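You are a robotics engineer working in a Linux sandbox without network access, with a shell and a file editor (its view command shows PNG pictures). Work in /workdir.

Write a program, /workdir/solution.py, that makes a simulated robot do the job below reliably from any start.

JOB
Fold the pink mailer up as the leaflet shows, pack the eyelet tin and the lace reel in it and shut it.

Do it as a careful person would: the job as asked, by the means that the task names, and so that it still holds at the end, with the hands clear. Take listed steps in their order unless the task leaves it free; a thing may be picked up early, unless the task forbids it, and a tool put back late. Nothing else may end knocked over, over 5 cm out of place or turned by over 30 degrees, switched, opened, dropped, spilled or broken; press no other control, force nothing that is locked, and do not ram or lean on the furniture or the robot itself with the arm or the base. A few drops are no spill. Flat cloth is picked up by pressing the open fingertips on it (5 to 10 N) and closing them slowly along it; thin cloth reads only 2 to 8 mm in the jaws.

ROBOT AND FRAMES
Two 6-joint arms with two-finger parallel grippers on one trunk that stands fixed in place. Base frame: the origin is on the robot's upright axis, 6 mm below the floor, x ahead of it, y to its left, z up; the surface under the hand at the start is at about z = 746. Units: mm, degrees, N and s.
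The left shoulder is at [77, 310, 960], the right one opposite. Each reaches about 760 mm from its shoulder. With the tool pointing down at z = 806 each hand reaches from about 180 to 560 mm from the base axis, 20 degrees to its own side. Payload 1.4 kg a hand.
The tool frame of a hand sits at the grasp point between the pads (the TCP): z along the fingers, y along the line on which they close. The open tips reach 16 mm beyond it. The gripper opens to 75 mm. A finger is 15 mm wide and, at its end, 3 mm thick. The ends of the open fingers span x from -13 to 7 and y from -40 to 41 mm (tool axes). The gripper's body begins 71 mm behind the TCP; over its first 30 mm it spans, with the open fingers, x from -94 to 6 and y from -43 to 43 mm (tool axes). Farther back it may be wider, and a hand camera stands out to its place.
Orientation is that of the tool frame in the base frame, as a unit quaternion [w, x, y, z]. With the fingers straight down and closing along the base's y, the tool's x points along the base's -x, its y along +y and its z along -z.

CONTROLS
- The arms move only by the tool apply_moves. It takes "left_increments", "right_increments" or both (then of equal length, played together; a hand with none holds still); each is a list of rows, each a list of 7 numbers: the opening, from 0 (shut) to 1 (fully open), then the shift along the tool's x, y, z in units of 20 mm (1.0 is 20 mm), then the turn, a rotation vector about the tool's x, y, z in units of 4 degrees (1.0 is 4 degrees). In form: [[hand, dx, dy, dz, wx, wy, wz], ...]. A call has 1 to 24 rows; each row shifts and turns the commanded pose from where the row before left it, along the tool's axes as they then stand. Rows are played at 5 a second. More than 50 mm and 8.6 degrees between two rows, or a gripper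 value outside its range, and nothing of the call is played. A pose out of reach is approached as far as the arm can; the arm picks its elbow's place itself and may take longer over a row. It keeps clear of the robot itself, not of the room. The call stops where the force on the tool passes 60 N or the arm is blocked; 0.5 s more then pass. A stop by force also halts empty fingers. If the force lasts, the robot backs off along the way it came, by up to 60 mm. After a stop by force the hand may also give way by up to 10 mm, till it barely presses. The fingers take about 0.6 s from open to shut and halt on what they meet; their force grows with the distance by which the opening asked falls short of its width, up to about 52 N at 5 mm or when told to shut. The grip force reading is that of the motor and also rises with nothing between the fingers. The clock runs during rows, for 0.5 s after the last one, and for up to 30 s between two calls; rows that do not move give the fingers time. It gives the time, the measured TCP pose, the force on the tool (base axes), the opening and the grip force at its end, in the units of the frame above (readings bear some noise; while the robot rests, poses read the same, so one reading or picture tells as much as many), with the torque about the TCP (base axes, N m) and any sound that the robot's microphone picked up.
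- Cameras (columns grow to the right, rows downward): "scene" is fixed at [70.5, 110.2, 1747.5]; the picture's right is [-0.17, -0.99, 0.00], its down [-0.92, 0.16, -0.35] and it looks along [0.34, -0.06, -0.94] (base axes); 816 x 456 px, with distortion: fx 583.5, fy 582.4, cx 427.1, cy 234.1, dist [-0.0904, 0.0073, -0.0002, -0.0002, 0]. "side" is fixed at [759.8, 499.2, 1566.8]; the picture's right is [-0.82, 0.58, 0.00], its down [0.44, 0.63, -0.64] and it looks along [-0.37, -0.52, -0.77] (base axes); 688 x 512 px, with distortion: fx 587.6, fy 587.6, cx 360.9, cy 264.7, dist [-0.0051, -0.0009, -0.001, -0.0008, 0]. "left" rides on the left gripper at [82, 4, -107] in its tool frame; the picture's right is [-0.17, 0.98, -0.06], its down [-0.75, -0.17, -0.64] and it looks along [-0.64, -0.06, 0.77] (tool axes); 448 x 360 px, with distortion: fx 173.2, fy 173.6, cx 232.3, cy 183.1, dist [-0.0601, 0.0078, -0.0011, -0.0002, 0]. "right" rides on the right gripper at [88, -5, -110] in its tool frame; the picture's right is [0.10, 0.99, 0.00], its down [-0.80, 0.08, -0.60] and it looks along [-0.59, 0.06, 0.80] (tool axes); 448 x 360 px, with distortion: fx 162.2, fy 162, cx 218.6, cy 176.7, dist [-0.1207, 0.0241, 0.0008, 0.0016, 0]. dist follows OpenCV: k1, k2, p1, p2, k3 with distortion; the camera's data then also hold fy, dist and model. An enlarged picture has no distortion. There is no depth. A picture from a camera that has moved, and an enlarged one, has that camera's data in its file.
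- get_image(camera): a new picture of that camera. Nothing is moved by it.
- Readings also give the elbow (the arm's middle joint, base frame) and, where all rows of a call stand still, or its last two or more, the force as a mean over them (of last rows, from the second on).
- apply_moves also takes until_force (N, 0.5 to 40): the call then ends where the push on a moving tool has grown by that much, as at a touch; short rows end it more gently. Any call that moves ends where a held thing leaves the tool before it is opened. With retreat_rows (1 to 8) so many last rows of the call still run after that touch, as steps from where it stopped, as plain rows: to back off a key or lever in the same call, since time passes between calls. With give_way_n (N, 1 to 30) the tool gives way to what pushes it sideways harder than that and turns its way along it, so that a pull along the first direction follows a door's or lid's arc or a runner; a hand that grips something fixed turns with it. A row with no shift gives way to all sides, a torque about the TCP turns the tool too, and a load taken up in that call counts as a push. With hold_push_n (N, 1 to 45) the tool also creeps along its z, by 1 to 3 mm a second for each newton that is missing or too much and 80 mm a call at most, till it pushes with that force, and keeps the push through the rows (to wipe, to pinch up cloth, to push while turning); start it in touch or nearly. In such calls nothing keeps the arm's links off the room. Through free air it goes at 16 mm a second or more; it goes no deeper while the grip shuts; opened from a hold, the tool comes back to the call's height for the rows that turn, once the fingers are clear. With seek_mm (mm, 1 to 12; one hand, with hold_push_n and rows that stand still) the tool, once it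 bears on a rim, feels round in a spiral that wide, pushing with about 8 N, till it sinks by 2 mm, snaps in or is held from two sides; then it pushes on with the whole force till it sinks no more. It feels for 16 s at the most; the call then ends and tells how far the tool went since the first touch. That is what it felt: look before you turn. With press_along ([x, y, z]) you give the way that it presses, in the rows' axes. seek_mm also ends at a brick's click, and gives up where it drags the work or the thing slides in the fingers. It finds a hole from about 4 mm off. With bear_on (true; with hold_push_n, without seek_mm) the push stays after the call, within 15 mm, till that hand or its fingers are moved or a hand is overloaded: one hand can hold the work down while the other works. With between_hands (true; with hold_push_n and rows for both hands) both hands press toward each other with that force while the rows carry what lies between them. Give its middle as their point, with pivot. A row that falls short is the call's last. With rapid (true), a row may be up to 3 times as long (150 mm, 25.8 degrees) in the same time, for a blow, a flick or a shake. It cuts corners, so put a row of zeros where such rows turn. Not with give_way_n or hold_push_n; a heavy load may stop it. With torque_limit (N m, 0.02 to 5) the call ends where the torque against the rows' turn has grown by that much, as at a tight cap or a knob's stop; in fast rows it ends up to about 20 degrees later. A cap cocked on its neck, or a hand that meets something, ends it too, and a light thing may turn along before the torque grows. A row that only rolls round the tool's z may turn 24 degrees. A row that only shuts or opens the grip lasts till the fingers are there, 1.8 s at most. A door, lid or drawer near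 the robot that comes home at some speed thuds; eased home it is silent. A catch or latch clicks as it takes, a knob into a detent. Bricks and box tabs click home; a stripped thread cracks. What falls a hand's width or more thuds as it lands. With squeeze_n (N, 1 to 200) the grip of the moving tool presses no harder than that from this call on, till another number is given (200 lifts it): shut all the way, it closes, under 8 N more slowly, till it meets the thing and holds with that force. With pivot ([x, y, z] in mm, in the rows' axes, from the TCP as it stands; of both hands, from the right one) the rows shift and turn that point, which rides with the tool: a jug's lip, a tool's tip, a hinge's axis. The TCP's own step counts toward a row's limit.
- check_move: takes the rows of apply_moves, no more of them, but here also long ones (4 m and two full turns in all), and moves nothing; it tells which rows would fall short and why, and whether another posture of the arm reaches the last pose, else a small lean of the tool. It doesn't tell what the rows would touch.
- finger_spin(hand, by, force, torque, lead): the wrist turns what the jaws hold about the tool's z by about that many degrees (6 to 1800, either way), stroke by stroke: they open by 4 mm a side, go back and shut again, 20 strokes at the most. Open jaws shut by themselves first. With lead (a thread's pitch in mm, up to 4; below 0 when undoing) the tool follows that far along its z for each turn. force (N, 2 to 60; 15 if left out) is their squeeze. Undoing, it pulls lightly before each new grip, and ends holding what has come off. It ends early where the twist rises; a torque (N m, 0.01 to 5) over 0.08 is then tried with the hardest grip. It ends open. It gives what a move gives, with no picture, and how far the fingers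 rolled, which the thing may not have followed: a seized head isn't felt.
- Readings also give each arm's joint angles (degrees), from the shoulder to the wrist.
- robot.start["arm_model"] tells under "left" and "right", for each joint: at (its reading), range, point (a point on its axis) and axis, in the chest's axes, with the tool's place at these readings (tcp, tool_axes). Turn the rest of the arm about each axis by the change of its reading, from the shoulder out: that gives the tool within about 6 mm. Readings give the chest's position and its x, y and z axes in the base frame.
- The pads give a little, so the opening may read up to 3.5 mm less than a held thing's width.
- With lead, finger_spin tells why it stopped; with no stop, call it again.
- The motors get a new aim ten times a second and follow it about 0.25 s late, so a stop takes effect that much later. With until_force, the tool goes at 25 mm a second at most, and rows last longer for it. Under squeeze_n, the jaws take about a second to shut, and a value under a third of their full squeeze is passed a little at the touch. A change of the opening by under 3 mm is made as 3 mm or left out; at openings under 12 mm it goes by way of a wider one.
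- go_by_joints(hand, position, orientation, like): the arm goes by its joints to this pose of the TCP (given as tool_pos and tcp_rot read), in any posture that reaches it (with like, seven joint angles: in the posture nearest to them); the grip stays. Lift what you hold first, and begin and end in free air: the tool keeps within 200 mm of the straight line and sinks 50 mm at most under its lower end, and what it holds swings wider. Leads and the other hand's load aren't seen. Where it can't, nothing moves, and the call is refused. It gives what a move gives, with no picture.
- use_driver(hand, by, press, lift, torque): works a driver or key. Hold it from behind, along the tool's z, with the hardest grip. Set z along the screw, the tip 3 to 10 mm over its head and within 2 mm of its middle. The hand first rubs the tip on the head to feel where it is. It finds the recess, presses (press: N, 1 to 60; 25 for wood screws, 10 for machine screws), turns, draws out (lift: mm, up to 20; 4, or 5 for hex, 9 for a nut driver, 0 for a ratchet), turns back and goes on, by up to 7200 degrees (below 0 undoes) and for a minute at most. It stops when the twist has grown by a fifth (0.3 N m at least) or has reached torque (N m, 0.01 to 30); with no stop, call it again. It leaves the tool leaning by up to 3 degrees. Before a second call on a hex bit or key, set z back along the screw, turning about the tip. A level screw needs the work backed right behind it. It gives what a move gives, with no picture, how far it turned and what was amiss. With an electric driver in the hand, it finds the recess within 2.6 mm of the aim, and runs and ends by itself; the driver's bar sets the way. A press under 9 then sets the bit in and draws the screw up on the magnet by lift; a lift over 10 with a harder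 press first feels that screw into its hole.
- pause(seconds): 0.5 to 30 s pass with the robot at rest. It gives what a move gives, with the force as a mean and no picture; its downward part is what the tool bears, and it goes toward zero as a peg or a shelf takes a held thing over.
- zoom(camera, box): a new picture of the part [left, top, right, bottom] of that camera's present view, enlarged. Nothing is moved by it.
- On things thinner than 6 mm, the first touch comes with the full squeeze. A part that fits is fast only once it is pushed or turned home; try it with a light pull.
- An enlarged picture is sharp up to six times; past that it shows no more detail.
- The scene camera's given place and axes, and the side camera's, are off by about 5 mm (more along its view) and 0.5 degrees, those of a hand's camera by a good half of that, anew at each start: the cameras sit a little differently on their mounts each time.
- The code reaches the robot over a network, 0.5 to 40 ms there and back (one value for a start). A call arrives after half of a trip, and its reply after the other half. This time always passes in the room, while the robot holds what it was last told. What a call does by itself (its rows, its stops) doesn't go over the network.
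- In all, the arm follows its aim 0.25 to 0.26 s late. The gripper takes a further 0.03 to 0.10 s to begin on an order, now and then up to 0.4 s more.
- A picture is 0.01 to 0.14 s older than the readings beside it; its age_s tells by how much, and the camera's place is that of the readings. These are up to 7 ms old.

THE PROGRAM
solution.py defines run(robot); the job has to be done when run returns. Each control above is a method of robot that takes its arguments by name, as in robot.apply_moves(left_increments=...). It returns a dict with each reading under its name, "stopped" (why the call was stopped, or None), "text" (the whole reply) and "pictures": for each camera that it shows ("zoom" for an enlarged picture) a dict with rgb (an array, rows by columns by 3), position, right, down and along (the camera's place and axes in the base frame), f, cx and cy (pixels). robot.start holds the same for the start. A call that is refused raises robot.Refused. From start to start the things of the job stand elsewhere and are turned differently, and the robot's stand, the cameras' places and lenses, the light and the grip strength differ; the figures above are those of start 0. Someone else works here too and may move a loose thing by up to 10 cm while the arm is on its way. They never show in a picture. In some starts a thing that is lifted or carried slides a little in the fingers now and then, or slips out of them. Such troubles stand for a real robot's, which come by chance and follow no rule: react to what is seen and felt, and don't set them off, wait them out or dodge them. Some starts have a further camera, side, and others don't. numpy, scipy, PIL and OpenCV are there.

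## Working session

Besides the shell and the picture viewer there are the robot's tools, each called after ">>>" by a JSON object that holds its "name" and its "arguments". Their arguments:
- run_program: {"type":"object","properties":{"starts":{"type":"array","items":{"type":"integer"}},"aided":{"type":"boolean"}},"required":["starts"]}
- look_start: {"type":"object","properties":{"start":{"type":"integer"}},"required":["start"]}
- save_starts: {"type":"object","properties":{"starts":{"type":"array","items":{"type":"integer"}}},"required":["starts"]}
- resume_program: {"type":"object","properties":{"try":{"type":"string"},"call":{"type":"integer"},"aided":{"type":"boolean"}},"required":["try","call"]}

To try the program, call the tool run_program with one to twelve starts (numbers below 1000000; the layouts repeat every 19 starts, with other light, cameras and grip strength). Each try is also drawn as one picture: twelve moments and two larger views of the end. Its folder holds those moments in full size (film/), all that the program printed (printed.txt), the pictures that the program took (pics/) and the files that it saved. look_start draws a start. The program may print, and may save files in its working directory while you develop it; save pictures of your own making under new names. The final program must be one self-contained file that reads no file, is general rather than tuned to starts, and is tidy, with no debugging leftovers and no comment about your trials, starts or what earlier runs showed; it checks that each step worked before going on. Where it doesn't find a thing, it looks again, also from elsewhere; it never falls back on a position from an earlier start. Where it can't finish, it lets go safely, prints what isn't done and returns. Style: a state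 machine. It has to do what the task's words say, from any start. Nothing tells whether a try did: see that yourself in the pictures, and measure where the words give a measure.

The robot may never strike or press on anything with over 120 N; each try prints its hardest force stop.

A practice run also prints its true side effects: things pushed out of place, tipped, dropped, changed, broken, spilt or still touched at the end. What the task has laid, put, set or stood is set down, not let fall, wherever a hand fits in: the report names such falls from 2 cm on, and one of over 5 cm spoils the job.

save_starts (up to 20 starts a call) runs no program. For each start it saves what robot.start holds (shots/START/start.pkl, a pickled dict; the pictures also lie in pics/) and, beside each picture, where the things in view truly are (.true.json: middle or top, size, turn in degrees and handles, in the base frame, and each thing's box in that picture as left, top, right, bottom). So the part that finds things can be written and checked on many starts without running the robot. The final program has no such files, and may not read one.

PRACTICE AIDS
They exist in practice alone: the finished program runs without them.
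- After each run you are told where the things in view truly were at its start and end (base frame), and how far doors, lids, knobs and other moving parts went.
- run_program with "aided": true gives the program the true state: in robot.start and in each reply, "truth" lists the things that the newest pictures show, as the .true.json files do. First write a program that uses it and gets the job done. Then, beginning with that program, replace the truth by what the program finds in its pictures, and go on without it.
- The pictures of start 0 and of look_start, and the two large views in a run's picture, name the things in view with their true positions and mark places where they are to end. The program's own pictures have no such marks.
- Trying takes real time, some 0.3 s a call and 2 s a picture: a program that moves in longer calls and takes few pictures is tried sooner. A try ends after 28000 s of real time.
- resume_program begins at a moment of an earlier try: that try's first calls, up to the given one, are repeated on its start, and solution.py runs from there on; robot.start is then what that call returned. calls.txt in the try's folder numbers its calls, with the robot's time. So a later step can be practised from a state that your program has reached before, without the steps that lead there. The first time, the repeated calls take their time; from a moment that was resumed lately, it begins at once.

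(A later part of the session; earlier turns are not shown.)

```bash
cd /workdir && cat src/h_fold.py
```

```text
# ---------------------------------------------------------------- folding the tray

CORNER = vec(6.5, 0, 16)
PINCH = vec(0, 0, 8)
SETTING_TIME = 6


def press_down(arm, x, y, grip, rotation=None):
    """Queues holding the card on the table with both fingertips."""
    arm.to((x, y, 110), along(arm, 38) if rotation is None else rotation, CORNER, grip, pace=40)
    arm.to((x, y, 10))
    arm.to((x, y, CARD / 2), force=-EZ, pace=3)
    arm.to(force=-14 * EZ, rows=3)


def let_up(arm):
    arm.to(rows=3)
    arm.by(10 * EZ, pace=5)
    arm.by(100 * EZ)


def brace(holder, arm):
    """Queues for the holding hand the force that meets the other hand's push; half of it if it only presses on the card."""
    push = (0.5 if holder.grip else 1) * arm.force @ holder.work[:3, :3]
    holder.to(force=(-push[0], -push[1], holder.force[2]), rows=len(arm.queue) - len(holder.queue))


def pinch(body, arm, place, squeeze=18):
    """Shuts the fingers on one layer of card."""
    arm.to(place, grip=0, rows=7)
    body.play(squeeze_n=squeeze)
    if not arm.holds(0.8, 4):
        body.pause(1)
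    if not arm.holds(0.8, 5):
        raise Trouble(f'the {arm.hand} fingers missed the card')


class Hinge:
    """A flat panel that turns about a crease: a point of the crease, the way the panel runs and its length."""

    def __init__(self, point, way, length):
        self.point, self.way, self.length = vec(*point, 0), vec(*way, 0), length
        self.axis = np.cross(self.way, EZ)

    def turned(self, angle, out, up=0):
        return turn(angle * self.axis) @ (out * self.way + up * EZ)

    def place(self, angle, out, up=0):
        return self.point + self.turned(angle, out, up)

    def angle_of(self, place):
        return np.degrees(np.arctan2(place[2] + 1, (place - self.point) @ self.way))

    def pad(self, rotation, height=0):
        """The point on the shut fingers that faces the panel's edge, at a height over their tips."""
        x, y, _ = -self.way @ rotation
        return 6.5 if max(x, -rotation[2, 0]) > 0.1 else 0.7, np.sign(y) * (3 + 0.135 * height), 16 - height


def lift_edge(job, arm, hinge, rotation, top, push):
    """Presses a fingertip against a flat panel's cut edge and lifts the panel by friction to an angle."""
    body, holder, length, way = job.body, job.other(arm), hinge.length, hinge.way
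    arm.to(hinge.place(0, length + 8, 90), rotation, hinge.pad(rotation), 0, pace=40)
    arm.to(hinge.place(0, length + 8, 5))
    body.play()
    arm.to(hinge.place(0, length + 5, -2.5), force=-EZ, pace=2)
    arm.to(hinge.place(0, length + 4, -2.5), force=-6 * EZ)
    body.play()
    for out, inward, down in ((3, 0, 2.5), (-1, 2, 2.5), (-2, push, 3), (-2, push, 5), (-2, push, 3)):
        arm.to(hinge.place(0, length + out, -3), force=-inward * way - down * EZ, pace=2)
        brace(holder, arm)
    body.play()
    reached = aim = 0
    lift = 1.3
    for _ in range(8):
        for aim in np.linspace(aim, min(reached + 18, top + 3), 4)[1:]:
            arm.to(hinge.place(aim, length - 2, -1.5), turn(aim / 2 * hinge.axis) @ rotation,
                   force=hinge.turned(aim, -push, lift), pace=9, swing=5)
        brace(holder, arm)
        body.play()
        reached = hinge.angle_of(arm.place())
        lift += 0.1 * (aim - reached)
        if reached > top - 3:
            break
    for out in (0, 3, 12):
        arm.to(hinge.place(min(reached, top + 5), length + out))
        brace(holder, arm)
    arm.by(hinge.turned(top, 8), rotation=rotation)


def push_over(job, arm, hinge, rotation, rest, leans, push, end=174):
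    """Lays a panel that stands a little open over flat, and holds it there till its crease has set."""
    def leaning(angle):
        return turn(-np.interp(angle, (90, 150), leans) * hinge.axis) @ rotation

    body, length, way = job.body, hinge.length, hinge.way
    height = min(length * sin(rest) - 2, 12)
    edge = hinge.place(rest, length, -1.5)
    arm.to(edge + 12 * way + 10 * EZ, leaning(0), hinge.pad(rotation, height), 0)
    arm.to(edge + 10 * way)
    body.play()
    arm.to(edge + 3 * way, pace=3)
    arm.to(edge, force=-2 * way, pace=3)
    arm.to(force=-push * way)
    body.play()
    for angle in np.arange(rest + 5, 91, 7):
        inward = np.interp(angle, (50, 80), (push, 0))
        arm.to(hinge.place(angle, length - 1, -1.5), force=hinge.turned(angle, -inward, 1.5), pace=12)
    for angle in (*range(100, end - 1, 9), end, end):
        deeper = np.interp(angle, (end - 30, end), (5 + 2 * min(job.failures, 3), 0))
        arm.to(hinge.place(angle, length - height - deeper, -1.5), leaning(angle), hinge.pad(rotation),
               force=hinge.turned(angle, 0, np.interp(angle, (100, end - 30, end), (1.8, 2.8, end / 30))), pace=12)
    body.play()
    body.pause(SETTING_TIME)
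    for angle in np.linspace(end - 14, 0.43 * end, 7):
        arm.to(hinge.place(angle, length - height, -1.5), leaning(angle), pace=15)
    arm.by(60 * EZ)


def fold_back_ear(job, arm, hold=(20, 40), heading=0, back=0):
    """The other hand, turned by a heading, holds the blank down at a place on its own side."""
    holder, s = job.other(arm), arm.sign
    press_down(holder, hold[0], -hold[1] * s, 45, turn(heading * EZ) @ along(holder, 38))
    holder.to(force=-17 * EZ)
    job.body.play()
    lift_edge(job, arm, Hinge((64, 75 * s), (0, s), 45), turn(20 * s * EZ) @ across(arm), 42, 7 + job.failures % 3)
    push_over(job, arm, Hinge((72, 75 * s), (0, s), 45), across(arm, back), 15, (12, 0), 4)
    job.stand_back(arm)
    job.body.play()
    let_up(holder)
    job.angles[arm.hand + ' back ear'] = 102


def on_back_ear(arm, angle):
    return vec(49, 75 * arm.sign, 0) + turn(-angle * EY) @ vec(39, 0, 29)


def take_back_ear(job, arm, back):
    beside = on_back_ear(arm, job.angles['back']) - 4 * arm.sign * EY
    arm.to(beside + turn(-back * EY) @ vec(-15, 0, 70), across(arm, back), PINCH, 30, pace=40)
    arm.to(beside + turn(-back * EY) @ vec(0, 0, 30))
    arm.to(beside, pace=10)
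    job.body.play()
    pinch(job.body, arm, on_back_ear(arm, job.angles['back']))


def swing_back_wall(job, arm, back, end):
    """Pinches the standing back ear and turns the back wall up by it. The hand keeps its hold."""
    start = job.angles['back']
    take_back_ear(job, arm, back)
    for angle in np.linspace(start, end, int((end - start) / 5) + 2):
        arm.to(on_back_ear(arm, angle), across(arm, back + angle - start), force=turn(-angle * EY) @ vec(-0.6, 0, 0.8))
    job.body.play()
    job.angles['back'] = end


def leave_pinch(arm, grip=24):
    """Queues opening the fingers, drawing them up along the card and going out to the hand's own side."""
    jaws = arm.goal[:3, 1] @ arm.work[:3, :3]
    arm.to(grip=grip, rows=3)
    arm.by(55 * unit(EZ - jaws[2] * jaws))
    arm.by((0, 30 * arm.sign, 15))


def bend_back_wall(job, arm):
    """One stroke that leaves the back wall standing more steeply."""
    start = job.angles['back']
    back = max(start - 38, -8)
    swing_back_wall(job, arm, back, start + 50 - back)
    job.body.pause(SETTING_TIME)
    leave_pinch(arm)
    job.stand_back(arm)
    job.body.play()
    job.angles['back'] *= 0.48


def raise_back_wall(job):
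    press_down(job.left, -25, 35, 36)
    job.body.play()
    bend_back_wall(job, job.right)
    let_up(job.left)


def tip_on_lid(job, arm):
    """Presses the back wall flat, so that the base rocks up off the table."""
    hinge, start = Hinge((49, 15 * arm.sign), (1, 0), 61), job.angles['back']
    arm.to(hinge.place(start, 50, 12) + 60 * EZ, along(arm, 38), CORNER + 16 * arm.sign * EY, 29, pace=40)
    arm.to(hinge.place(start, 50, 12))
    for angle in np.linspace(start, 0, 9):
        arm.to(hinge.place(angle, 50, CARD / 2), pace=6)
    arm.to(force=-10 * EZ, rows=2)


def raise_front_wall(job):
    """Takes the front wall in the air, and keeps it up while the base comes down again."""
    body, arm, holder = job.body, job.right, job.left

    def hold(base, wall, out=42):
        return vec(49 - 98 * cos(base) - out * cos(wall), 36 * arm.sign, 98 * sin(base) + out * sin(wall))

    tip_on_lid(job, holder)
    start, steep = job.angles['back'], 60
    job.angles.update(base=start)
    body.play()
    rotation = along(arm, 35, 90 - steep)
    arm.to(hold(start, start) + 55 * vec(-cos(steep), 0, sin(steep)), rotation, PINCH, 60, pace=40)
    arm.to(hold(start, start), pace=15)
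    body.play(squeeze_n=200)
    for angle in np.linspace(start, steep, 5):
        arm.to(hold(angle, angle), grip=np.interp(angle, (start, steep), (60, 20)))
    pinch(body, arm, None, 22)
    let_up(holder)
    job.stand_back(holder)
    body.play()
    for share in np.linspace(0, 1, 12):
        wall = steep + share * (95 - steep)
        arm.to(hold(steep * (1 - share), wall), along(arm, 35, 90 - wall), force=-3 * share * EZ)
    job.angles.update(base=0, back=start)
    body.play()
    arm.to(hold(0, 78), along(arm, 35, 12))
    leave_pinch(arm, 50)
    job.angles['front'] = 55


def hold_base(job, arm):
    press_down(arm, 28, 5 * arm.sign, 26, along(arm, 38, -11))
    arm.to(force=(-2, 0, -15))
    job.body.play()
    job.angles['base'] = 0


def set_base_down(job):
    """Rocks a mailer that has tipped on its lid back. If it tips again, its back wall is bent up further."""
    holder = min(job.left, job.right, key=lambda arm: job.angles[arm.hand + ' outer'] > 20)
    hold_base(job, holder)
    if job.failures:
        bend_back_wall(job, job.other(holder))
    let_up(holder)


def fold_front_wall(job):
    """Leads the front wall well over with a fingertip, and holds it there till its crease has set."""
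    arm, holder, hinge, rest = job.right, job.left, Hinge((-49, -24), (-1, 0), 61.5), job.angles['front']

    def behind(angle):
        place = hinge.place(angle, 60, -1.5) - (1.5, 0, 11) if angle < 90 else hinge.place(angle, 47 - job.failures, -1.5)
        return dict(place=place, rotation=along(arm, 35, np.interp(angle, (90, 150), (0, 30))), pace=12)

    hold_base(job, holder)
    edge = behind(rest)['place']
    arm.to((-100, -30, 100), along(arm, 35), hinge.pad(along(arm, 35)), 0, pace=40)
    arm.to(edge + (-12, 0, 10))
    arm.to(edge - 10 * EX)
    job.body.play()
    arm.to(edge, force=1.5 * EX, pace=3)
    angles = np.linspace(rest, 150, 17)
    lead(job, arm, [behind(angle) for angle in angles],
         [np.column_stack([hinge.turned(angle, 1), hinge.turned(angle, 0, 1)]) for angle in angles], vec(0, 2))
    job.body.pause(SETTING_TIME)
    for angle in np.linspace(135, 66, 7):
        arm.to(**behind(angle))
        brace(holder, arm)
    arm.by(60 * EZ)
    job.stand_back(arm)
    job.body.play()
    let_up(holder)
    job.angles['front'] = 90


def hold_front_wall(job, arm, angle=86):
    """Holds the mailer down by its front wall, and that just short of upright, where the side walls pass it."""
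    hinge = Hinge((-49, 48 * arm.sign), (-1, 0), 61.5)
    above = hinge.place(job.angles['front'], 110)
    arm.to(above, along(arm, 36), TIP, 46, pace=40)
    arm.to(hinge.place(job.angles['front'], 45) - 8 * arm.sign * EY - 4 * EZ, pace=15)
    job.body.play()
    arm.to(hinge.place(angle, 41) - 8 * arm.sign * EY, along(arm, 36, 90 - angle))
    pinch(job.body, arm, None)
    arm.to(force=-8 * EZ, rows=2)
    job.body.play()
    job.angles['front'] = angle


def lead(job, arm, moves, axes, force):
    """Pushes held card along a path. The aim stays just ahead of the finger, and the force follows its lag."""
    holder, last, aim, reached = job.other(arm), len(moves) - 1, 0, 0
    places, landed_off = np.array([move['place'] for move in moves]), holder.lag() * (holder.grip > 0)
    for _ in range(last):
        for aim in range(aim + 1, min(reached + 3, last) + 1) or [aim]:
            arm.to(**moves[aim], force=axes[aim] @ force)
        brace(holder, arm)
        job.body.play()
        lag = arm.lag() - (holder.lag() - landed_off) * (1, 1, 0)
        reached = np.linalg.norm(places - (places[aim] - lag), axis=1).argmin()
        force = force + 0.07 * lag @ axes[aim]
        if aim == last and reached >= last - 1 or np.linalg.norm(force) > 11:
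            break
    if reached < 0.72 * last:
        raise Trouble(f'the card does not give way to the {arm.hand} finger')


def sweep_flat(job, arm, crease, way, side, radius, rotation, gap=0):
    """Sweeps a flap of an upright panel round with one finger, and pinches it flat on the panel till it has set."""
    body, holder, grip = job.body, job.other(arm), min(74, radius + 24)
    finger = (0, np.sign(rotation[:, 1] @ side) * (grip / 2 + 1.5), 16)

    def ahead(angle):
        return cos(angle) * side - sin(angle) * way

    def behind(angle):
        clear = 1.5 + 3 * abs(cos(angle)) + 9 * abs(sin(angle))
        return crease + radius * ahead(angle - 90) - clear * ahead(angle)

    arm.to(behind(-22) + 75 * EZ, rotation, finger, grip, pace=40)
    arm.to(behind(-22), pace=15)
    body.play(squeeze_n=200)
    arm.to(behind(0), pace=6)
    angles = range(0, 161, 8)
    lead(job, arm, [dict(place=behind(angle)) for angle in angles],
         [np.column_stack([ahead(angle - 100), ahead(angle - 10)]) for angle in angles], vec(0, 2))
    flat = crease - (radius + 4) * way
    for width in range(int(grip) - 10, 14, -10):
        arm.to(flat + (min((behind(160) - crease) @ side, width - 3) - width / 2) * side, point=TIP, grip=width,
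               force=-side)
    arm.to(flat + max(gap / 2 - 2, 1.5) * side, grip=gap, rows=6)
    brace(holder, arm)
    body.play(squeeze_n=22)
    body.pause(SETTING_TIME)
    arm.to(flat + 12 * way + 4 * side, grip=18 + gap / 2, rows=3)
    arm.to(crease - 12 * way + 6 * side, grip=30 + gap / 2, rows=2)
    arm.to(crease + 30 * way + 6 * side, pace=12)
    arm.by(75 * EZ)


def fold_front_ear(job, arm):
    holder, s = job.other(arm), arm.sign
    hold_front_wall(job, holder, 90)
    sweep_flat(job, arm, vec(-49, 75 * s, 18), s * EY, EX, 33, along(arm, 35))
    job.stand_back(arm)
    job.body.play()
    leave_pinch(holder)
    job.angles[arm.hand + ' front ear'] = 102


def inner_wall(arm, outer, top, inner):
    return panel_poses({arm.hand + ' outer': outer, arm.hand + ' top': top, arm.hand + ' inner': inner})[arm.hand + ' inner']


def follow(job, arm, holder):
    """Shifts the working hand's frame by as much as the holding hand has given way."""
    arm.work = job.mailer @ frame(origin=-holder.lag() * (1, 1, 0))


def lift_side_wall(job, arm):
    """Tilts the mailer to get a finger under its side wall, stands that up and creases its top."""
    body, holder, s = job.body, job.other(arm), arm.sign
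    spot, finger = vec(-28, 161 * s, -CARD / 2), vec(6.5, -2 * s, 16)
    hold_front_wall(job, holder)
    held = inverse(job.mailer) @ holder.goal
    tilted = about(vec(0, -205 * s, 0), 10 * s * EX) @ held
    holder.to(apply(tilted, holder.point), tilted[:3, :3], swing=2)
    under = vec(spot[0], 178 * s, 32)
    arm.to(under + (0, 50 * s, 70), across(arm, 20, 45), finger, 0, pace=40)
    arm.to(under + (0, 45 * s, 8))
    body.play()
    arm.to(under, pace=10)
    body.play()
    holder.to(apply(held, holder.point), held[:3, :3], rows=8)
    holder.to(force=-8 * EZ, rows=2)
    arm.to(apply(inner_wall(arm, 55, 0, 0), spot), rows=8, force=(0, -0.7 * s, 0.5))
    for outer in (67, 79, 90):
        arm.to(apply(inner_wall(arm, outer, 0, 0), spot), across(arm, 20, 45 - (outer - 55) / 2), force=-1.5 * s * EY)
    brace(holder, arm)
    body.play()
    for top in range(10, 101, 15):
        follow(job, arm, holder)
        pose = inner_wall(arm, 90, top, 10)
        arm.to(apply(pose, spot), force=4 * pose[:3, 2] - s * EY, rows=2)
        brace(holder, arm)
        if top % 30 == 10:
            body.play()
    body.pause(SETTING_TIME)
    for angle in (80, 65, 50, 40):
        arm.to(apply(inner_wall(arm, angle, angle, 0), spot), pace=15)
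        brace(holder, arm)
    arm.by((0, 25 * s, 40))
    job.stand_back(arm)
    body.play()
    leave_pinch(holder)
    job.angles.update({arm.hand + ' outer': 50, arm.hand + ' top': 50, arm.hand + ' inner': 5})


def stand_outer_wall(job, arm, spot, back):
    """Queues standing the outer wall up by the inner wall. The outer finger comes after it, under the ridge."""
    s, stance = arm.sign, (across(arm, back, 34), (6.5, -38 * arm.sign, 16), 74)
    outer, top, inner = (job.angles[f'{arm.hand} {name}'] for name in ('outer', 'top', 'inner'))
    if top + inner < 75:
        way = [apply(inner_wall(arm, angle, top + max(angle - outer, 0) / 3, inner), spot)
               for angle in (outer - 10, *np.linspace(outer, 82, 5))]
    else:
        way = np.linspace((spot[0], 125 * s, 82), (spot[0], 35 * s, 82), 9)
    arm.to(way[0] + 60 * EZ, *stance, pace=40)
    arm.to(way[0])
    job.body.play(squeeze_n=16)
    for place, push in zip(way[1:], np.linspace(0.8, 1.5, len(way) - 1)):
        arm.to(place, force=(0, -s * push, -0.5))


def play_against(job, arm):
    """Plays a hand's work on a side wall. The holding hand meets its push and, on the front wall, tells where the tray goes."""
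    holder = job.other(arm)
    holder.to(force=holder.force @ holder.work[:3, :3] * (1, 0, 1) - arm.force @ arm.work[:3, :3] * EY, rows=len(arm.queue))
    job.body.play()
    if job.angles[holder.hand + ' outer'] > 80:
        follow(job, arm, holder)


def roll_side_wall(job, arm):
    """Rolls the inner wall over the ears with one finger, while the other keeps the outer wall upright."""
    s, back = arm.sign, 33
    spot = vec(-14, 192 * s, -CARD / 2)

    def roll(top, inner, lean, inward):
        pose = inner_wall(arm, 90, top, inner)
        tip = apply(pose, spot)
        grip = (82 - s * tip[1]) / cos(lean)
        rotation = across(arm, np.interp(tip[2], (10, 45), (28, back)), lean)
        arm.to(tip, rotation, (6.5, -s * grip / 2, 16), grip, (0, -inward * s, 2 * pose[2, 2]), 8, rows=2)

    stand_outer_wall(job, arm, spot, back)
    for steps in ([(64, 8, 32, 2)], [(68, 10, 28, 2), (75, 18, 20, 1.5)],
                  [(80, 22, 19, 1.5), (85, 28, 17, 1), (88, 40, 14, 1), (86, 55, 10, 0), (84, 70, 7, 0), (78, 84, 4, 0)]):
        for step in steps:
            roll(*step)
        play_against(job, arm)
    if np.linalg.norm(arm.lag()) > 35:
        raise Trouble(f'the {arm.hand} inner wall does not roll in')


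def close_side_wall(job, arm):
    """Pinches the outer and the inner wall together at their foot."""
    s, low = arm.sign, 9 + np.clip(arm.lag()[2], -4, 2)
    for squeeze in (26, 36, 46):
        arm.to((-12, 70 * s, low), across(arm, 25, 2), CORNER, 27, force=-EZ, rows=3)
        arm.to((-12, 72 * s, low), grip=0, rows=2)
        arm.to((-12, 74 * s, low + 5), across(arm, 25, 6), force=EZ, rows=6)
        job.body.play(squeeze_n=squeeze)
        if arm.holds(6, 10.5):
            return
    raise Trouble(f'the {arm.hand} walls do not close')


def heard_click(job, arm):
    if 'click' in job.body.news:
        job.clicked.add(arm.hand)
    return arm.hand in job.clicked


def draw_tab_in(job, arm):
    """Slides the fingers down the pinched walls, ever more loosely, till the inner wall's tab clicks into its slot."""
    for squeeze, force in ((8, 16), (5, 20), (3, 20)):
        arm.to(rotation=across(arm, 25, 1), rows=2)
        arm.to(force=-force * EZ, rows=6)
        job.body.play(squeeze_n=squeeze)
        if heard_click(job, arm):
            break
    arm.to(arm.place(), rows=2)


def push_tab_in(job, arm):
    """Holds the walls loosely and leans the hand back till its palm bears on their top."""
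    s, rotation = arm.sign, across(arm, 53, 1)
    arm.to((-12, 74 * s, 16), grip=13, rows=3)
    arm.to((31, 74 * s, 24), rotation, pace=6, swing=4)
    job.body.play(squeeze_n=200)
    arm.to(grip=0, rows=5)
    arm.to((31, 74 * s, 14), pace=3)
    arm.to(force=(2, 0, -16 - 4 * job.failures), rows=7)
    job.body.play(squeeze_n=5)
    arm.to(arm.place(), rows=3)


def turn_held(arm, point, angles):
    """Queues turning a hand about a point of the work; it keeps its push."""
    pose = about(vec(*point), angles) @ inverse(arm.work) @ arm.goal
    arm.to(apply(pose, arm.point), pose[:3, :3], force=arm.force @ arm.work[:3, :3], swing=4)


def hold_back_wall(job, holder, angle):
    """Holds the back wall up by its ear, and swings that out a little to make room for the other arm."""
    swing_back_wall(job, holder, job.angles['back'] - 38, 89)
    turn_held(holder, (49, 75 * holder.sign, 0), -16 * holder.sign * EZ)
    job.body.play()
    job.glance(holder)
    reached = job.angles['back'] + job.angles['lid'] / 2
    if reached < 74:
        raise Trouble('the back wall has not come upright')
    turn_held(holder, (49, 0, 0), -np.clip(angle - reached, -10, 5) * EY)


def lock_side_wall(job, arm):
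    """The other hand holds the back wall up or, where a locked side wall already does that, the front wall."""
    holder, s, short = job.other(arm), arm.sign, 7 if job.failures else 3
    if first := job.angles[holder.hand + ' outer'] < 80:
        hold_back_wall(job, holder, 89 - short)
    else:
        hold_front_wall(job, holder)
    job.clicked.discard(arm.hand)
    job.body.news = ''
    roll_side_wall(job, arm)
    if first:
        turn_held(holder, (49, 0, 0), -short * EY)
        job.angles['back'] = 89
    close_side_wall(job, arm)
    (push_tab_in if job.failures else draw_tab_in)(job, arm)
    for grip, height in ((36, 12), (50, 25), (74, 50), (74, 85)):
        arm.to((-12, 85 * s, height), across(arm, 25 + height / 12, height / 5), (6.5, s * grip / 2, 16), grip, pace=10, rows=2)
    arm.by((0, 60 * s, 40))
    job.stand_back(arm)
    job.body.play()
    heard_click(job, arm)
    leave_pinch(holder)
    job.angles.update({arm.hand + ' outer': 90, arm.hand + ' top': 87, arm.hand + ' inner': 93})


def press_on_side_wall(job, arm, force):
    """Sets both fingertips on the top of a side wall, a little aside after a failure, and presses."""
    s, y = arm.sign, (75, 77, 73)[job.failures % 3]
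    aim = y - 1
    for _ in range(5):
        arm.to((-11, aim * s, 70), rows=2)
        arm.to((-11, aim * s, 61), force=-EZ, pace=3)
        job.body.play()
        miss = arm.place()[1] * s - y
        if abs(miss) < 1.6:
            break
        aim -= 0.7 * miss
    arm.to(force=(0, -s, -force), rows=int(force / 3))
    job.body.play()
    if arm.place()[2] < 42:
        arm.to(arm.place() + (0, 15 * s, 10), rows=2)
        job.body.play()
        raise Trouble(f'the {arm.hand} fingers slipped off the side wall')


def press_tab_home(job, arm):
    """Seats a side wall's tab in its slot by pressing on the wall's top."""
    holder, beside = job.other(arm), ((-15, 155 * arm.sign, 95), along(arm, 20, 15))
    if held := job.angles[holder.hand + ' outer'] < 20:
        hold_back_wall(job, holder, 89)
    job.body.news = ''
    arm.to(*beside, TIP, 24, pace=40)
    arm.to((-11, 80 * arm.sign, 80), along(arm, 3))
    press_on_side_wall(job, arm, 32 if job.failures else 24)
    heard_click(job, arm)
    arm.to(rows=3)
    arm.by(15 * EZ, pace=8)
    arm.to(*beside)
    job.stand_back(arm)
    job.body.play()
    if held:
        leave_pinch(holder)
```

```bash
cd /workdir && cat src/z_run.py src/g_job.py; cat mk.sh
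```

```text
# ---------------------------------------------------------------- the state machine

# What a state does, how to tell that it is done, the creases that it moves, how often it is tried,
# for how many states from this one on the mailer's place is chosen, whether the work can go on without it,
# and what is rehearsed in place of its act.
State = namedtuple('State', 'act done moves tries plans optional stand_in', defaults=((), 4, 1, False, None))


def at_least(**least):
    return lambda job: all(job.angles[name] >= angle for name, angle in least.items())


def either(*tests):
    return lambda job: any(test(job) for test in tests)


def side_states(hand):
    """The states that fold one side of the mailer, with the hand of that side."""
    def by_hand(act):
        return lambda job: act(job, job.body.arms[hand])

    def folded(panel, angle, or_else):
        return either(at_least(**{f'{hand} {panel}': angle}), or_else), [f'{hand} {panel}']

    def creased(job):
        return job.angles[wall[1]] + job.angles[wall[2]] >= (25 if job.angles[wall[0]] >= 35 else 75)

    def seated(job):
        return hand in job.clicked and job.tries[f'press the {hand} tab home'] > 0

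    wall = [f'{hand} {panel}' for panel in ('outer', 'top', 'inner')]
    locked = at_least(**{wall[0]: 82})
    return {
        'back ear': State(by_hand(fold_back_ear), *folded('back ear', 75, at_least(back=20)), 6, 3),
        'front ear': State(by_hand(fold_front_ear), *folded('front ear', 62, creased)),
        'outer wall': State(by_hand(lift_side_wall), either(creased, locked), wall),
        'inner wall': State(by_hand(lock_side_wall), locked, wall + ['back'], 5),
        'tab': State(by_hand(press_tab_home), seated, ['back'], 1, optional=True),
        'wing': State(by_hand(fold_wing), *folded('wing', 80, at_least(flap=25))),
    }


def packing(name):
    return State(lambda job: pack(job, name), lambda job: name in job.packed, tries=7, stand_in=reach_into_tray)


SHUT = either(at_least(lid=74, flap=72), at_least(lid=85))
LEFT, RIGHT = side_states('left'), side_states('right')
STATES = {
    'find the blank': State(survey, lambda job: job.mailer is not None, plans=0),
    'make out how the mailer lies': State(lambda job: job.body.pause(2), lambda job: job.match > GOOD_MATCH,
                                          ['base', 'front', 'back', 'lid', 'left outer', 'right outer'], 3, 0),
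    'fold a first ear': State(fold_first_ear, either(LEFT['back ear'].done, RIGHT['back ear'].done),
                              ['left back ear', 'right back ear'], 8),
    'fold the left back ear': LEFT['back ear'],
    'fold the right back ear': RIGHT['back ear'],
    'set the base down': State(set_base_down, lambda job: job.angles['base'] < 10, ['base'], 6, 0),
    'raise the back wall': State(raise_back_wall, either(at_least(back=30), at_least(front=65)), ['back'], 6),
    'lift the front wall': State(raise_front_wall, at_least(front=25), ['base', 'front', 'back']),
    'steady the back wall': State(raise_back_wall, either(at_least(back=43), at_least(front=65)), ['back'], 1, optional=True),
    'stand the front wall up': State(fold_front_wall, at_least(front=74), ['front'], plans=9),
    'fold the right front ear': RIGHT['front ear'],
    'fold the left front ear': LEFT['front ear'],
    'raise the left outer wall': LEFT['outer wall'],
    'lock the left inner wall': LEFT['inner wall'],
    'press the left tab home': LEFT['tab'],
    'raise the right outer wall': RIGHT['outer wall'],
    'lock the right inner wall': RIGHT['inner wall'],
    'press the right tab home': RIGHT['tab']._replace(tries=2),
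    'press the left tab again': LEFT['tab']._replace(tries=2),
    'pack the eyelet tin': packing('eyelet tin'),
    'pack the lace reel': packing('lace reel'),
    'fold the left wing': LEFT['wing'],
    'fold the right wing': RIGHT['wing'],
    'stand the lid up': State(open_lid, either(lambda job: job.angles['lid'] < 34, SHUT), ['lid', 'flap'], 6),
    'crease the tuck flap': State(crease_flap, at_least(flap=33), ['flap']),
    'shut the lid': State(tuck_flap, SHUT, ['lid', 'flap'], 5),
    'press the lid home': State(press_lid_home, at_least(lid=90), ['lid'], 1, optional=True),
    'make the lid stay down': State(press_lid_home, at_least(lid=83), ['lid'], 2),
}


def states_left(job):
    return [name for name, state in STATES.items()
            if not (state.done(job) or state.optional and job.tries[name] >= state.tries)]


def unless_done(state):
    return lambda job: state.done(job) or (state.stand_in or state.act)(job)


def preparations(job, state):
    """The names and acts of what has to come before a state: finding things, moving them aside, shifting the mailer."""
    if job.mailer is not None and not all(job.things.values()):
        yield 'look for the things', seek_things
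    if not state.plans:
        return
    coming = [STATES[name] for name in states_left(job)[:1 if job.failures else state.plans]]
    rehearsal = Rehearsal(job, *(unless_done(later) for later in coming for _ in range(2) if later.plans))
    spot, back = job.mailer, inverse(job.mailer)
    if handles(job) and (margin := rehearsal.margin()) < 4 + 3 * job.failures:
        better, better_margin = best_spot(job, rehearsal.margin)
        spot = better if better_margin > margin + 3 else spot
    card = job.card()
    low = card[card[:, 2] < job.table.height + THING_HEIGHT + 6]
    zone = np.vstack([apply(spot @ back, rehearsal.low_points()), *(apply(pose @ back, low) for pose in way_to(job, spot, 8))])
    for name, thing in job.loose_things().items():
        behind_lid = job.angles['back'] < 60 and abs(thing.place[1] - HOME[1]) < 170
        if behind_lid or np.linalg.norm((zone - thing.place)[:, :2], axis=1).min() < THING_RADIUS[name] + 4:
            yield f'move the {name} aside', lambda job, name=name: set_aside(job, name, np.vstack([zone, low]))
    if spot is not job.mailer:
        yield 'shift the mailer', lambda job: shift_mailer(job, spot)
    if job.angles['back'] < 8 and np.linalg.norm(job.mailer[:3, 3] - job.calibrated_at) > 70:
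        yield 'calibrate anew', lambda job: calibrate(job, job.mailer)


def let_go(job):
    """Sets a held thing down and draws the open hands back and up, last the one that holds the mailer."""
    body, mishaps = job.body, contextlib.suppress(Trouble, job.robot.Refused)
    arms = sorted(body.arms.values(), key=lambda arm: (arm.holds(0.8, 5), -arm.force[2]))
    if job.held:
        with mishaps:
            body.forget_moves()
            put_back(job)
    for arm in arms:
        for _ in range(3):
            with mishaps:
                body.forget_moves()
                arm.to(point=TIP, grip=74 if arm.holds(5, 76) else 30, rows=4)
                with mishaps:
                    arm.by(-50 * arm.goal[:3, 2] @ arm.work[:3, :3], pace=10)
                with mishaps:
                    arm.by((0, 25 * arm.sign, 70))
                body.play(squeeze_n=200)
                break


def perform(job, name, act, moves):
    """Carries an act out and looks at what came of it."""
    try:
        act(job)
        job.look(moves)
    except (Trouble, job.robot.Refused) as trouble:
        print(f'{name}: {trouble}')
        let_go(job)
        if job.mailer is not None:
            with contextlib.suppress(Trouble, job.robot.Refused):
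                job.look(moves)


def work(job):
    """The machine's state is always the first one that the cameras don't show as done."""
    tries = job.tries
    while (left := states_left(job)) and tries[name := left[0]] < STATES[name].tries:
        state, job.failures = STATES[name], tries[name]
        for step, act in preparations(job, state):
            if tries[name, tries[name], step] < 4:
                tries[name, tries[name], step] += 1
                perform(job, step, act, ())
                break
        else:
            perform(job, name, state.act, state.moves)
            tries[name] += 1
    if left:
        print('Not done: ' + ', '.join(left))
    else:
        print('The mailer is folded, packed and shut.', *(f'Its {hand} tab gave no click.' for hand in set(HANDS) - job.clicked))


def run(robot):
    work(Job(robot))


# ---------------------------------------------------------------- what the job knows

BLANK_BOX = np.array([(x, y, 0) for x in (-135, 285) for y in (-230, 230)], float)
BLANK_DOTS = np.argwhere(BLANK_PANELS[::24, ::24]) * 24
DOT_PANELS = np.r_[CUT_PANELS[::3], BLANK_PANELS[tuple(BLANK_DOTS.T)] - 1]
DOT_POINTS = np.vstack([CUT_POINTS[::3], BLANK_PLAN.xy[tuple(BLANK_DOTS.T)] @ np.eye(2, 3)])
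GOOD_MATCH, FAIR_MATCH, FAINT_MATCH = 0.65, 0.5, 0.33


class Job:
    """The robot, and what it knows of the mailer, the table and the things to pack."""

    def __init__(self, robot):
        self.robot, self.body = robot, Body(robot)
        self.left, self.right = self.body.left, self.body.right
        self.scene_fix = np.eye(4)
        self.overview = self.mailer = self.table = self.calibrated_at = self.held = None
        self.angles, self.seen = dict.fromkeys(PANELS, 0.0), dict.fromkeys(PANELS, 0.0)
        self.things, self.missed_at = dict.fromkeys(MARKINGS), np.zeros(3)
        self.packed, self.moved_aside, self.clicked = {}, set(), set()
        self.tries, self.failures, self.match = Counter(), 0, 1

    def other(self, arm):
        return self.body.arms[OTHER[arm.hand]]

    def set_mailer(self, pose):
        self.mailer = self.left.work = self.right.work = pose

    def card(self):
        """Points all over the mailer as it stands."""
        return on_panels(placed_panels(self.mailer, self.angles)[DOT_PANELS], DOT_POINTS)

    def loose_things(self):
        return {name: thing for name, thing in self.things.items() if thing and name not in self.packed}

    def place_of(self, name):
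        if not self.things[name]:
            raise Trouble(f'the {name} is not in sight')
        return self.things[name].place

    def scene(self, points=None):
        """A new view of the scene camera, enlarged round the points if some are given."""
        if points is None:
            picture = self.robot.get_image(camera='scene')['pictures']['scene']
        else:
            picture = self.robot.zoom(camera='scene', box=self.overview.box_round(points))['pictures']['zoom']
        return View(picture, self.scene_fix @ camera_pose(picture))

    def hand_view(self, arm):
        return View(self.robot.get_image(camera=arm.hand)['pictures'][arm.hand], arm.pose() @ arm.mount)

    def stand_back(self, *arms):
        """Queues the way to where a hand is clear of the mailer and its camera watches it."""
        x, y, z = self.mailer[:3, 3]
        for arm in arms:
            arm.work = frame(origin=(np.clip(x, 300, 400), np.clip(y, -80, 80), z))
            arm.to((30, 230 * arm.sign, 130), across(arm, 0, 50), TIP, pace=40, swing=8)
            arm.work = self.mailer

    def see_mailer(self, moved, *arms):
        """Gives the mailer's pose, its crease angles and their match by new views, and the one from above."""
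        above = self.scene(apply(self.mailer, np.vstack([BLANK_BOX, (50, 0, 230)])))
        evidence = [Evidence(view, self.mailer[:3, 3], view is above) for view in (above, *map(self.hand_view, arms))]
        evidence[0].discount(self.table, self.body.arms.values())
        pose, angles = fit_mailer(evidence, self.mailer, [self.angles, self.seen], moved)
        return pose, angles, np.mean([view.fill(placed_panels(pose, angles)) for view in evidence]), above

    def glance(self, holder):
        """Looks where the mailer has got to while a hand holds its back wall."""
        pose, angles, *_ = self.see_mailer(['back'], self.other(holder))
        if np.linalg.norm(pose[:3, 3] - self.mailer[:3, 3]) > 40:
            raise Trouble('the mailer has slid away')
        self.set_mailer(pose)
        self.angles.update(back=angles['back'], lid=angles['lid'])

    def look(self, moved=()):
        """Takes the hands clear and looks at the mailer and the things. A thing that is hidden keeps its place."""
        self.stand_back(self.left, self.right)
        self.body.play()
        pose, self.seen, self.match, above = self.see_mailer(moved, self.left, self.right)
        self.angles = dict(self.seen)
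        self.set_mailer(pose)
        for name, thing in self.loose_things().items():
            if not self.spot(name, above, thing.place, 170) and self.in_sight(above, thing.place):
                self.things[name] = None

    def in_sight(self, view, place):
        """Tells whether a view shows a thing at this place, with no hand and no lid before it."""
        lid = self.card()[self.card()[:, 2] > self.table.height + 70]
        balls = [(lid, np.full(len(lid), -20))] + [arm.balls(arm.joints()[0]) for arm in (self.left, self.right)]
        ray = unit(view.pose[:3, 3] - place)
        return (view.holds(view.pixels(place + oval(45, 45)[0])).all()
                and all((np.linalg.norm(np.cross(middles - place, ray), axis=1) > radii + 40).all() for middles, radii in balls))

    def spot(self, name, view, *near):
        """Looks for a thing in a view, and notes where it is. Tells whether it was found."""
        thing = find_thing(view, self.table, name, *near)
        expected = near and np.linalg.norm(thing.place - near[0]) < 15
        if thing.match < (FAIR_MATCH if expected else GOOD_MATCH) or near and not self.in_sight(view, thing.place):
            return False
        self.things[name] = thing
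        x, y, _ = apply(inverse(self.mailer), thing.place)
        if abs(x) < 35 and abs(y) < 55 and min(self.angles[hand + ' outer'] for hand in HANDS) > 80:
            self.packed[name] = y
        return True


def sight_blank(job, rough):
    """The flat blank's pose as the scene camera sees it."""
    view = job.scene(apply(rough, BLANK_BOX))
    told, view.pose = view.pose, inverse(rough) @ view.pose
    if not sight_flat_blank(view, (16, 8, 5, 3, 2)):
        raise Trouble('the flat mailer is not where it was seen')
    return told @ inverse(view.pose)


def calibrate(job, rough):
    """Calibrates the scene camera and both arms on the flat blank."""
    park(job.body, job.left, job.right)
    seen = sight_blank(job, rough)
    blank = frame(turn(turn_of(seen[:3, :3]) * EZ), (*seen[:2, 3], (rough if job.table else seen)[2, 3]))
    fix = blank @ inverse(seen)
    job.scene_fix, job.overview.pose = fix @ job.scene_fix, fix @ job.overview.pose
    for arm in (job.left, job.right):
        model = calibrate_arm(job.body, arm, blank)
        if abs(apply(sight_blank(job, blank), BLANK_BOX) - apply(blank, BLANK_BOX))[:, :2].max() > 3:
            raise Trouble('the flat mailer was moved')
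        arm.errors, arm.stand, arm.mount = model
        job.body.forget_moves()
    job.calibrated_at = blank[:3, 3]
    return blank


def survey(job):
    """Finds the flat blank, calibrates on it, and maps the table."""
    park(job.body, job.left, job.right)
    job.overview = job.scene()
    rough, score = find_flat_blank(job.overview, vec(400, 0), TABLE_HEIGHT)
    if score < 12:
        raise Trouble('the flat mailer is not in sight')
    blank = calibrate(job, rough)
    job.overview = job.scene()
    job.table = Table(job.overview, blank)
    job.set_mailer(blank)
    for name in job.things:
        if job.spot(name, job.overview):
            job.table.free(job.things[name].place)


def seek_things(job):
    """Looks for missing things with the arms out of the way, then enlarged, then from the hands."""
    def views():
        park(job.body, job.left, job.right)
        yield job.scene()
        for x, y in itertools.product((330, 580), (0, 280, -280)):
            if job.overview.holds(job.overview.pixels((x, y, job.table.height))):
                yield job.scene(vec(x, y, job.table.height) + 180 * vec((1, 1, 0), (1, -1, 0), (-1, 1, 0), (-1, -1, 0)))
        for arm in (job.left, job.right):
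            for x, y in ((300, 400), (430, 380), (430, 230)):
                arm.to((x, y * arm.sign, job.table.height + 130), DOWN, TIP, 74, pace=40)
                job.body.play()
                yield job.hand_view(arm)

    for view in views():
        if all([job.things[name] or job.spot(name, view) for name in job.things]):
            return
# usage: mk.sh "<cfg dict>" [mark.pkl] [extra.py]
cd /workdir; python3 - "$1" "$2" > /tmp/res.py <<'PY'
import sys
print('\nCFG=dict(%s)'%sys.argv[1]); print('RESUME=',[open(f if 'pkl' in f else 'runs/%s_start%s/mark_%03d.pkl'%(*f.split(':')[:2],int(f.split(':')[2])),'rb').read() for f in sys.argv[2].split()])
PY
cat src/*.py /tmp/res.py dbg/dbg.py $3 > solution.py; [ "$N" = 0 ] || python3 tools/mock2.py 2>&1 | grep -v '\^\^' | tail -${N:-25}; date
```

```bash
cd /workdir && cat src/d_arm.py; sed -n '395,560p' runs/133_start240/calls.txt | cut -c1-140
```

```text
# ---------------------------------------------------------------- moving the arms

TIP = vec(0, 0, 16)
NO_FORCE = vec(0, 0, 0)
STIFFNESS = vec(80, 80, 80, 10, 10, 10)
FRICTION = vec(0.23, 0.23, 0.23, 0.42, 0.45, 0.38)
DROOP = vec(0, 0.015, 0.015, 0, 0, 0)
LINK_MASSES = (1.4, 0.9, 0.46, 0.4, 0.7)
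CHEST_ROOM = 22


class Trouble(Exception):
    """A step can't go on as planned."""


def reading(reply, hand):
    w, x, y, z = reply[hand + '_tcp_rot']
    return frame(Rotation.from_quat([x, y, z, w]).as_matrix(), reply[hand + '_tool_pos'])


def blend(first, last, share, point=TIP):
    """A pose between two others, with the given point of the tool on a straight line."""
    rotation = first[:3, :3] @ turn(share * turn_of(first[:3, :3].T @ last[:3, :3]))
    return frame(rotation, (1 - share) * apply(first, point) + share * apply(last, point) - rotation @ point)


def rows_between(first, last, millimetres, degrees):
    step = inverse(first) @ last
    return int(np.ceil(max(np.linalg.norm(step[:3, 3]) / millimetres, np.linalg.norm(turn_of(step[:3, :3])) / degrees)))


def joint_torques(places, axes, point, force):
    return (np.cross(point - places, force) * axes).sum(1) / 1000


def weight_torques(hand, q):
    pose, places, axes = chain(hand, q)
    middles = [*(places[1:4] + places[2:5]) / 2, places[4], apply(pose, (-44, 0, -90))]
    return sum(joint_torques(places, axes, middle, -9.81 * mass * EZ) * (np.arange(6) <= link)
               for link, (middle, mass) in enumerate(zip(middles, LINK_MASSES), 1))


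def error_causes(hand, q, lag=np.zeros(6)):
    """What parts the true joint angles from their readings: offset, sag, play under weight, play when driven."""
    weight = weight_torques(hand, q)
    return np.array([np.ones(6), weight, np.tanh(weight / 0.05), np.tanh(lag / 0.1)])


class Arm:
    """One arm, its calibration and the moves that are queued for it."""

    def __init__(self, hand, start):
        self.hand, self.sign = hand, SIGN[hand]
        self.errors, self.stand = np.zeros((4, 6)), np.eye(4)
        self.read = self.commanded = self.aim = self.goal = reading(start, hand)
        self.mount = inverse(self.read) @ camera_pose(start['pictures'][hand])
        self.width = self.grip = min(start[hand + '_gripper_width'], 75)
        self.q, self.lead = joints_for(hand, self.read)[0], np.zeros(6)
        self.work, self.point, self.force = np.eye(4), TIP, NO_FORCE
        self.queue = []

    def joints(self):
        """The joint readings and the causes of their errors."""
        q = joints_for(self.hand, self.read)[0]
        return q, error_causes(self.hand, q, joints_for(self.hand, self.commanded)[0] - q)

    def pose(self):
        q, causes = self.joints()
        return self.stand @ chain(self.hand, q + (self.errors * causes).sum(0))[0]

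    def place(self):
        """Where the tool's working point is, in the frame of the work."""
        return apply(inverse(self.work) @ self.pose(), self.point)

    def lag(self):
        return apply(inverse(self.work) @ self.goal, self.point) - self.place()

    def joints_at(self, pose):
        """Joint angles for a pose, and how far they and their readings stay inside their limits."""
        q, room = joints_for(self.hand, inverse(self.stand) @ pose)
        return q, min(room, *(q - self.errors[0] - JOINT_LOW), *(JOINT_HIGH - q + self.errors[0]))

    def holds(self, least, most):
        return least < self.width < most

    def balls(self, q):
        middles, radii = arm_balls(self.hand, q)
        return apply(self.stand, middles), radii

    def joints_near(self, pose):
        """Joint angles for a pose; at the end of its reach the hand leans a little toward the shoulder."""
        tip = apply(pose, self.point)
        axis = unit(np.cross(tip - (60, 300 * self.sign, 0), EZ))
        for lean in np.arange(0, 12, 0.5):
            q, room = self.joints_at(about(tip, lean * axis) @ pose)
            if room > 0:
                return q
        raise Trouble(f'the {self.hand} arm does not reach')

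    def to(self, place=None, rotation=None, point=None, grip=None, force=NO_FORCE, pace=25, swing=7, rows=1):
        """Queues a straight move of the working point in the frame of the work, pushing with a force at its end."""
        self.point = self.point if point is None else vec(*point)
        self.grip = self.grip if grip is None else grip
        now = inverse(self.work) @ self.goal
        place = apply(now, self.point) if place is None else vec(*place)
        rotation = now[:3, :3] if rotation is None else rotation
        first, last = self.goal, self.work @ frame(rotation, place - rotation @ self.point)
        before, after = self.force, self.work[:3, :3] @ vec(*force)
        count = max(rows, rows_between(first, last, pace, swing))
        for share in np.arange(1, count + 1) / count:
            self.add(blend(first, last, share, self.point), before + share * (after - before), pace >= 40 and share < 1)

    def by(self, shift, **how):
        self.to(apply(inverse(self.work) @ self.goal, self.point) + shift, **how)

    def read_joints(self, q):
        """What the joints read where they truly have these angles, and the torques of the arm's weight."""
        causes = error_causes(self.hand, q)
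        return q - (self.errors * causes).sum(0), causes[1]

    def yielding(self, q, point, force):
        """How far the soft joints give way when a point of the tool pushes with a force."""
        pose, places, axes = chain(self.hand, q)
        return np.degrees(joint_torques(places, axes, apply(pose, point), force) / STIFFNESS)

    def add(self, goal, force, on_the_way):
        """Queues the command under which the arm comes to a pose and pushes there. A mere way may bend round the chest."""
        q, weight = self.read_joints(self.joints_near(goal))
        friction = FRICTION + 0.055 * abs(weight)
        self.lead = np.clip(self.lead + 8 * (q - self.q), -friction, friction)
        for share in (1, 0.8, 0.6, 0.3, 0):
            aim = q + self.lead + self.yielding(q, self.point, force * (share, share, 1)) - DROOP * weight
            aim = np.clip(aim, JOINT_LOW + 0.5, JOINT_HIGH - 0.5)
            if chest_gap(arm_balls(self.hand, aim, self.grip)) > CHEST_ROOM:
                self.goal, self.force, self.q = goal, force, q
                self.queue.append((chain(self.hand, aim)[0], self.grip, q))
                return
        if not on_the_way:
            raise Trouble(f'the {self.hand} hand would come too near the chest')
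        self.add(frame(origin=(4, 0, 4)) @ goal, force, True)

    def row(self, aim, grip):
        step = inverse(self.commanded) @ aim
        self.commanded = aim
        return [float(np.clip(grip / 75, 0, 1)), *step[:3, 3] / 20, *turn_of(step[:3, :3]) / 4]


class Body:
    """Both arms and the calls that move them."""

    def __init__(self, robot):
        self.robot = robot
        self.arms = {hand: Arm(hand, robot.start) for hand in HANDS}
        self.left, self.right = self.arms.values()
        self.news = ''

    def take(self, reply):
        self.news += reply['text']
        for hand, arm in self.arms.items():
            arm.read, arm.width = reading(reply, hand), reply[hand + '_gripper_width']

    def pause(self, seconds):
        self.take(self.robot.pause(seconds=seconds))

    def check_apart(self):
        paths = [[arm.balls(2 * q - arm.read_joints(q)[0]) for *_, q in arm.queue or [(arm.q,)]] for arm in self.arms.values()]
        for row in range(max(map(len, paths))):
            if arm_gap(*(path[min(row, len(path) - 1)] for path in paths)) < -4:
                raise Trouble('the arms would meet')

    def play(self, loaded=False, **options):
        """Plays the queued moves of both arms together, and goes on where card slipped or an arm fell a little short."""
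        self.check_apart()
        shortfall = 0
        while self.left.queue or self.right.queue:
            moving = [arm for arm in self.arms.values() if arm.queue]
            rows, steps = {arm.hand: [] for arm in moving}, []
            for step in range(max(len(arm.queue) for arm in moving)):
                targets = [(arm, arm.commanded, *arm.queue[min(step, len(arm.queue) - 1)][:2]) for arm in moving]
                count = max(1, *(rows_between(first, last, 45, 8.4) for _, first, last, _ in targets))
                if len(steps) + count > 24:
                    break
                steps += [step] * count
                for arm, first, last, grip in targets:
                    rows[arm.hand] += [arm.row(blend(first, last, (k + 1) / count), grip) for k in range(count)]
            reply = self.robot.apply_moves(**{hand + '_increments': rows[hand] for hand in rows}, **options)
            self.take(reply)
            short = re.search(r'out of reach.*short by ([\d.]+) mm', reply['text'])
            stop = re.search(r'row (\d+)', reply['stopped'] or short and short[0] or '')
            played = steps[min(int(stop[1]), len(steps)) - 1 if stop else -1] + 1
            for arm in moving:
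                arm.aim, arm.queue = arm.queue[:played][-1][0], arm.queue[played:]
            if reply['stopped'] or short:
                options = {}
                for arm in self.arms.values():
                    arm.commanded = arm.read if reply['stopped'] else self.settle(arm)
                    arm.queue = arm.queue or [(arm.aim, arm.grip, arm.q)]
                if reply['stopped'] and (loaded or 'left the tool' not in reply['stopped']):
                    raise Trouble(reply['stopped'])
                shortfall += float(short[1]) + 3 if short else 0
                if shortfall > 40:
                    raise Trouble('an arm falls short of its aim')

    def settle(self, arm):
        """Makes the pose where a hand is its commanded one, and gives that."""
        pose = arm.read
        x, y, z, w = Rotation.from_matrix(pose[:3, :3]).as_quat()
        try:
            self.take(self.robot.go_by_joints(hand=arm.hand, position=pose[:3, 3].tolist(), orientation=[w, x, y, z]))
        except self.robot.Refused:
            return arm.aim
        return pose

    def forget_moves(self):
        for arm in self.arms.values():
            arm.queue, arm.goal, arm.force, arm.q = [], arm.pose(), NO_FORCE, arm.joints()[0]


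def sin(degrees):
    return np.sin(np.radians(degrees))


def cos(degrees):
    return np.cos(np.radians(degrees))


def across(arm, back=0, out=0):
    """The jaws close along y, the camera is toward the robot; the hand leans back and out to its own side."""
    return turn(-arm.sign * out * EX) @ turn(-back * EY) @ DOWN


def along(arm, out=0, back=0):
    """The jaws close along x, the camera is on the outside; the hand leans out to its own side and back."""
    return turn(-back * EY) @ turn(-arm.sign * out * EX) @ turn(-arm.sign * 90 * EZ) @ DOWN
395 935.7 s apply_moves
396 937.9 s apply_moves
397 939.0 s apply_moves
398 940.1 s apply_moves
399 942.2 s apply_moves
400 943.1 s apply_moves
401 943.9 s apply_moves
402 944.6 s apply_moves
403 945.4 s apply_moves
404 946.1 s apply_moves
405 949.5 s apply_moves
406 952.8 s apply_moves
407 956.0 s apply_moves
408 956.0 s zoom
409 956.0 s get_image
410 956.0 s get_image
411 963.8 s apply_moves
412 968.6 s apply_moves
413 969.5 s apply_moves
414 974.9 s apply_moves
415 980.0 s apply_moves
416 980.1 s zoom
417 980.1 s get_image
418 980.1 s get_image
419 987.2 s apply_moves
420 988.8 s apply_moves
421 990.3 s apply_moves
422 991.5 s apply_moves
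423 994.4 s apply_moves
424 997.1 s apply_moves
425 1000.1 s apply_moves
426 1000.1 s zoom
427 1000.1 s get_image
428 1000.2 s get_image
429 1008.0 s apply_moves
430 1013.2 s apply_moves
431 1014.7 s pause
432 1017.6 s apply_moves
433 1020.5 s apply_moves
434 1023.7 s apply_moves
435 1023.8 s zoom
436 1023.8 s get_image
437 1023.8 s get_image
438 1031.0 s apply_moves
439 1035.8 s apply_moves
440 1036.7 s apply_moves
441 1040.5 s apply_moves
442 1045.2 s apply_moves
443 1045.2 s zoom
444 1045.3 s get_image
445 1045.3 s get_image
446 1053.2 s apply_moves
447 1054.9 s apply_moves
448 1056.6 s apply_moves
449 1058.1 s apply_moves
450 1059.8 s apply_moves
451 1061.4 s apply_moves
452 1062.5 s apply_moves
453 1065.6 s apply_moves
454 1068.4 s apply_moves
455 1071.1 s apply_moves
456 1071.2 s zoom
457 1071.2 s get_image
458 1071.2 s get_image
459 1079.0 s apply_moves
460 1080.8 s apply_moves
461 1082.3 s apply_moves
462 1083.5 s apply_moves
463 1086.6 s apply_moves
464 1089.3 s apply_moves
465 1092.1 s apply_moves
466 1092.1 s zoom
467 1092.1 s get_image
468 1092.2 s get_image
469 1099.7 s apply_moves
470 1104.5 s apply_moves
471 1105.4 s apply_moves
472 1107.6 s apply_moves
473 1112.3 s apply_moves
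474 1112.3 s zoom
475 1112.4 s get_image
476 1112.4 s get_image
477 1120.0 s apply_moves
478 1124.7 s apply_moves
479 1125.6 s apply_moves
480 1129.4 s apply_moves
481 1134.3 s apply_moves
482 1134.3 s zoom
483 1134.4 s get_image
484 1134.4 s get_image
485 1142.0 s apply_moves
486 1143.8 s apply_moves
487 1145.3 s apply_moves
488 1146.4 s apply_moves
489 1149.8 s apply_moves
490 1152.7 s apply_moves
491 1155.7 s apply_moves
492 1155.7 s zoom
493 1155.7 s get_image
494 1155.7 s get_image
```

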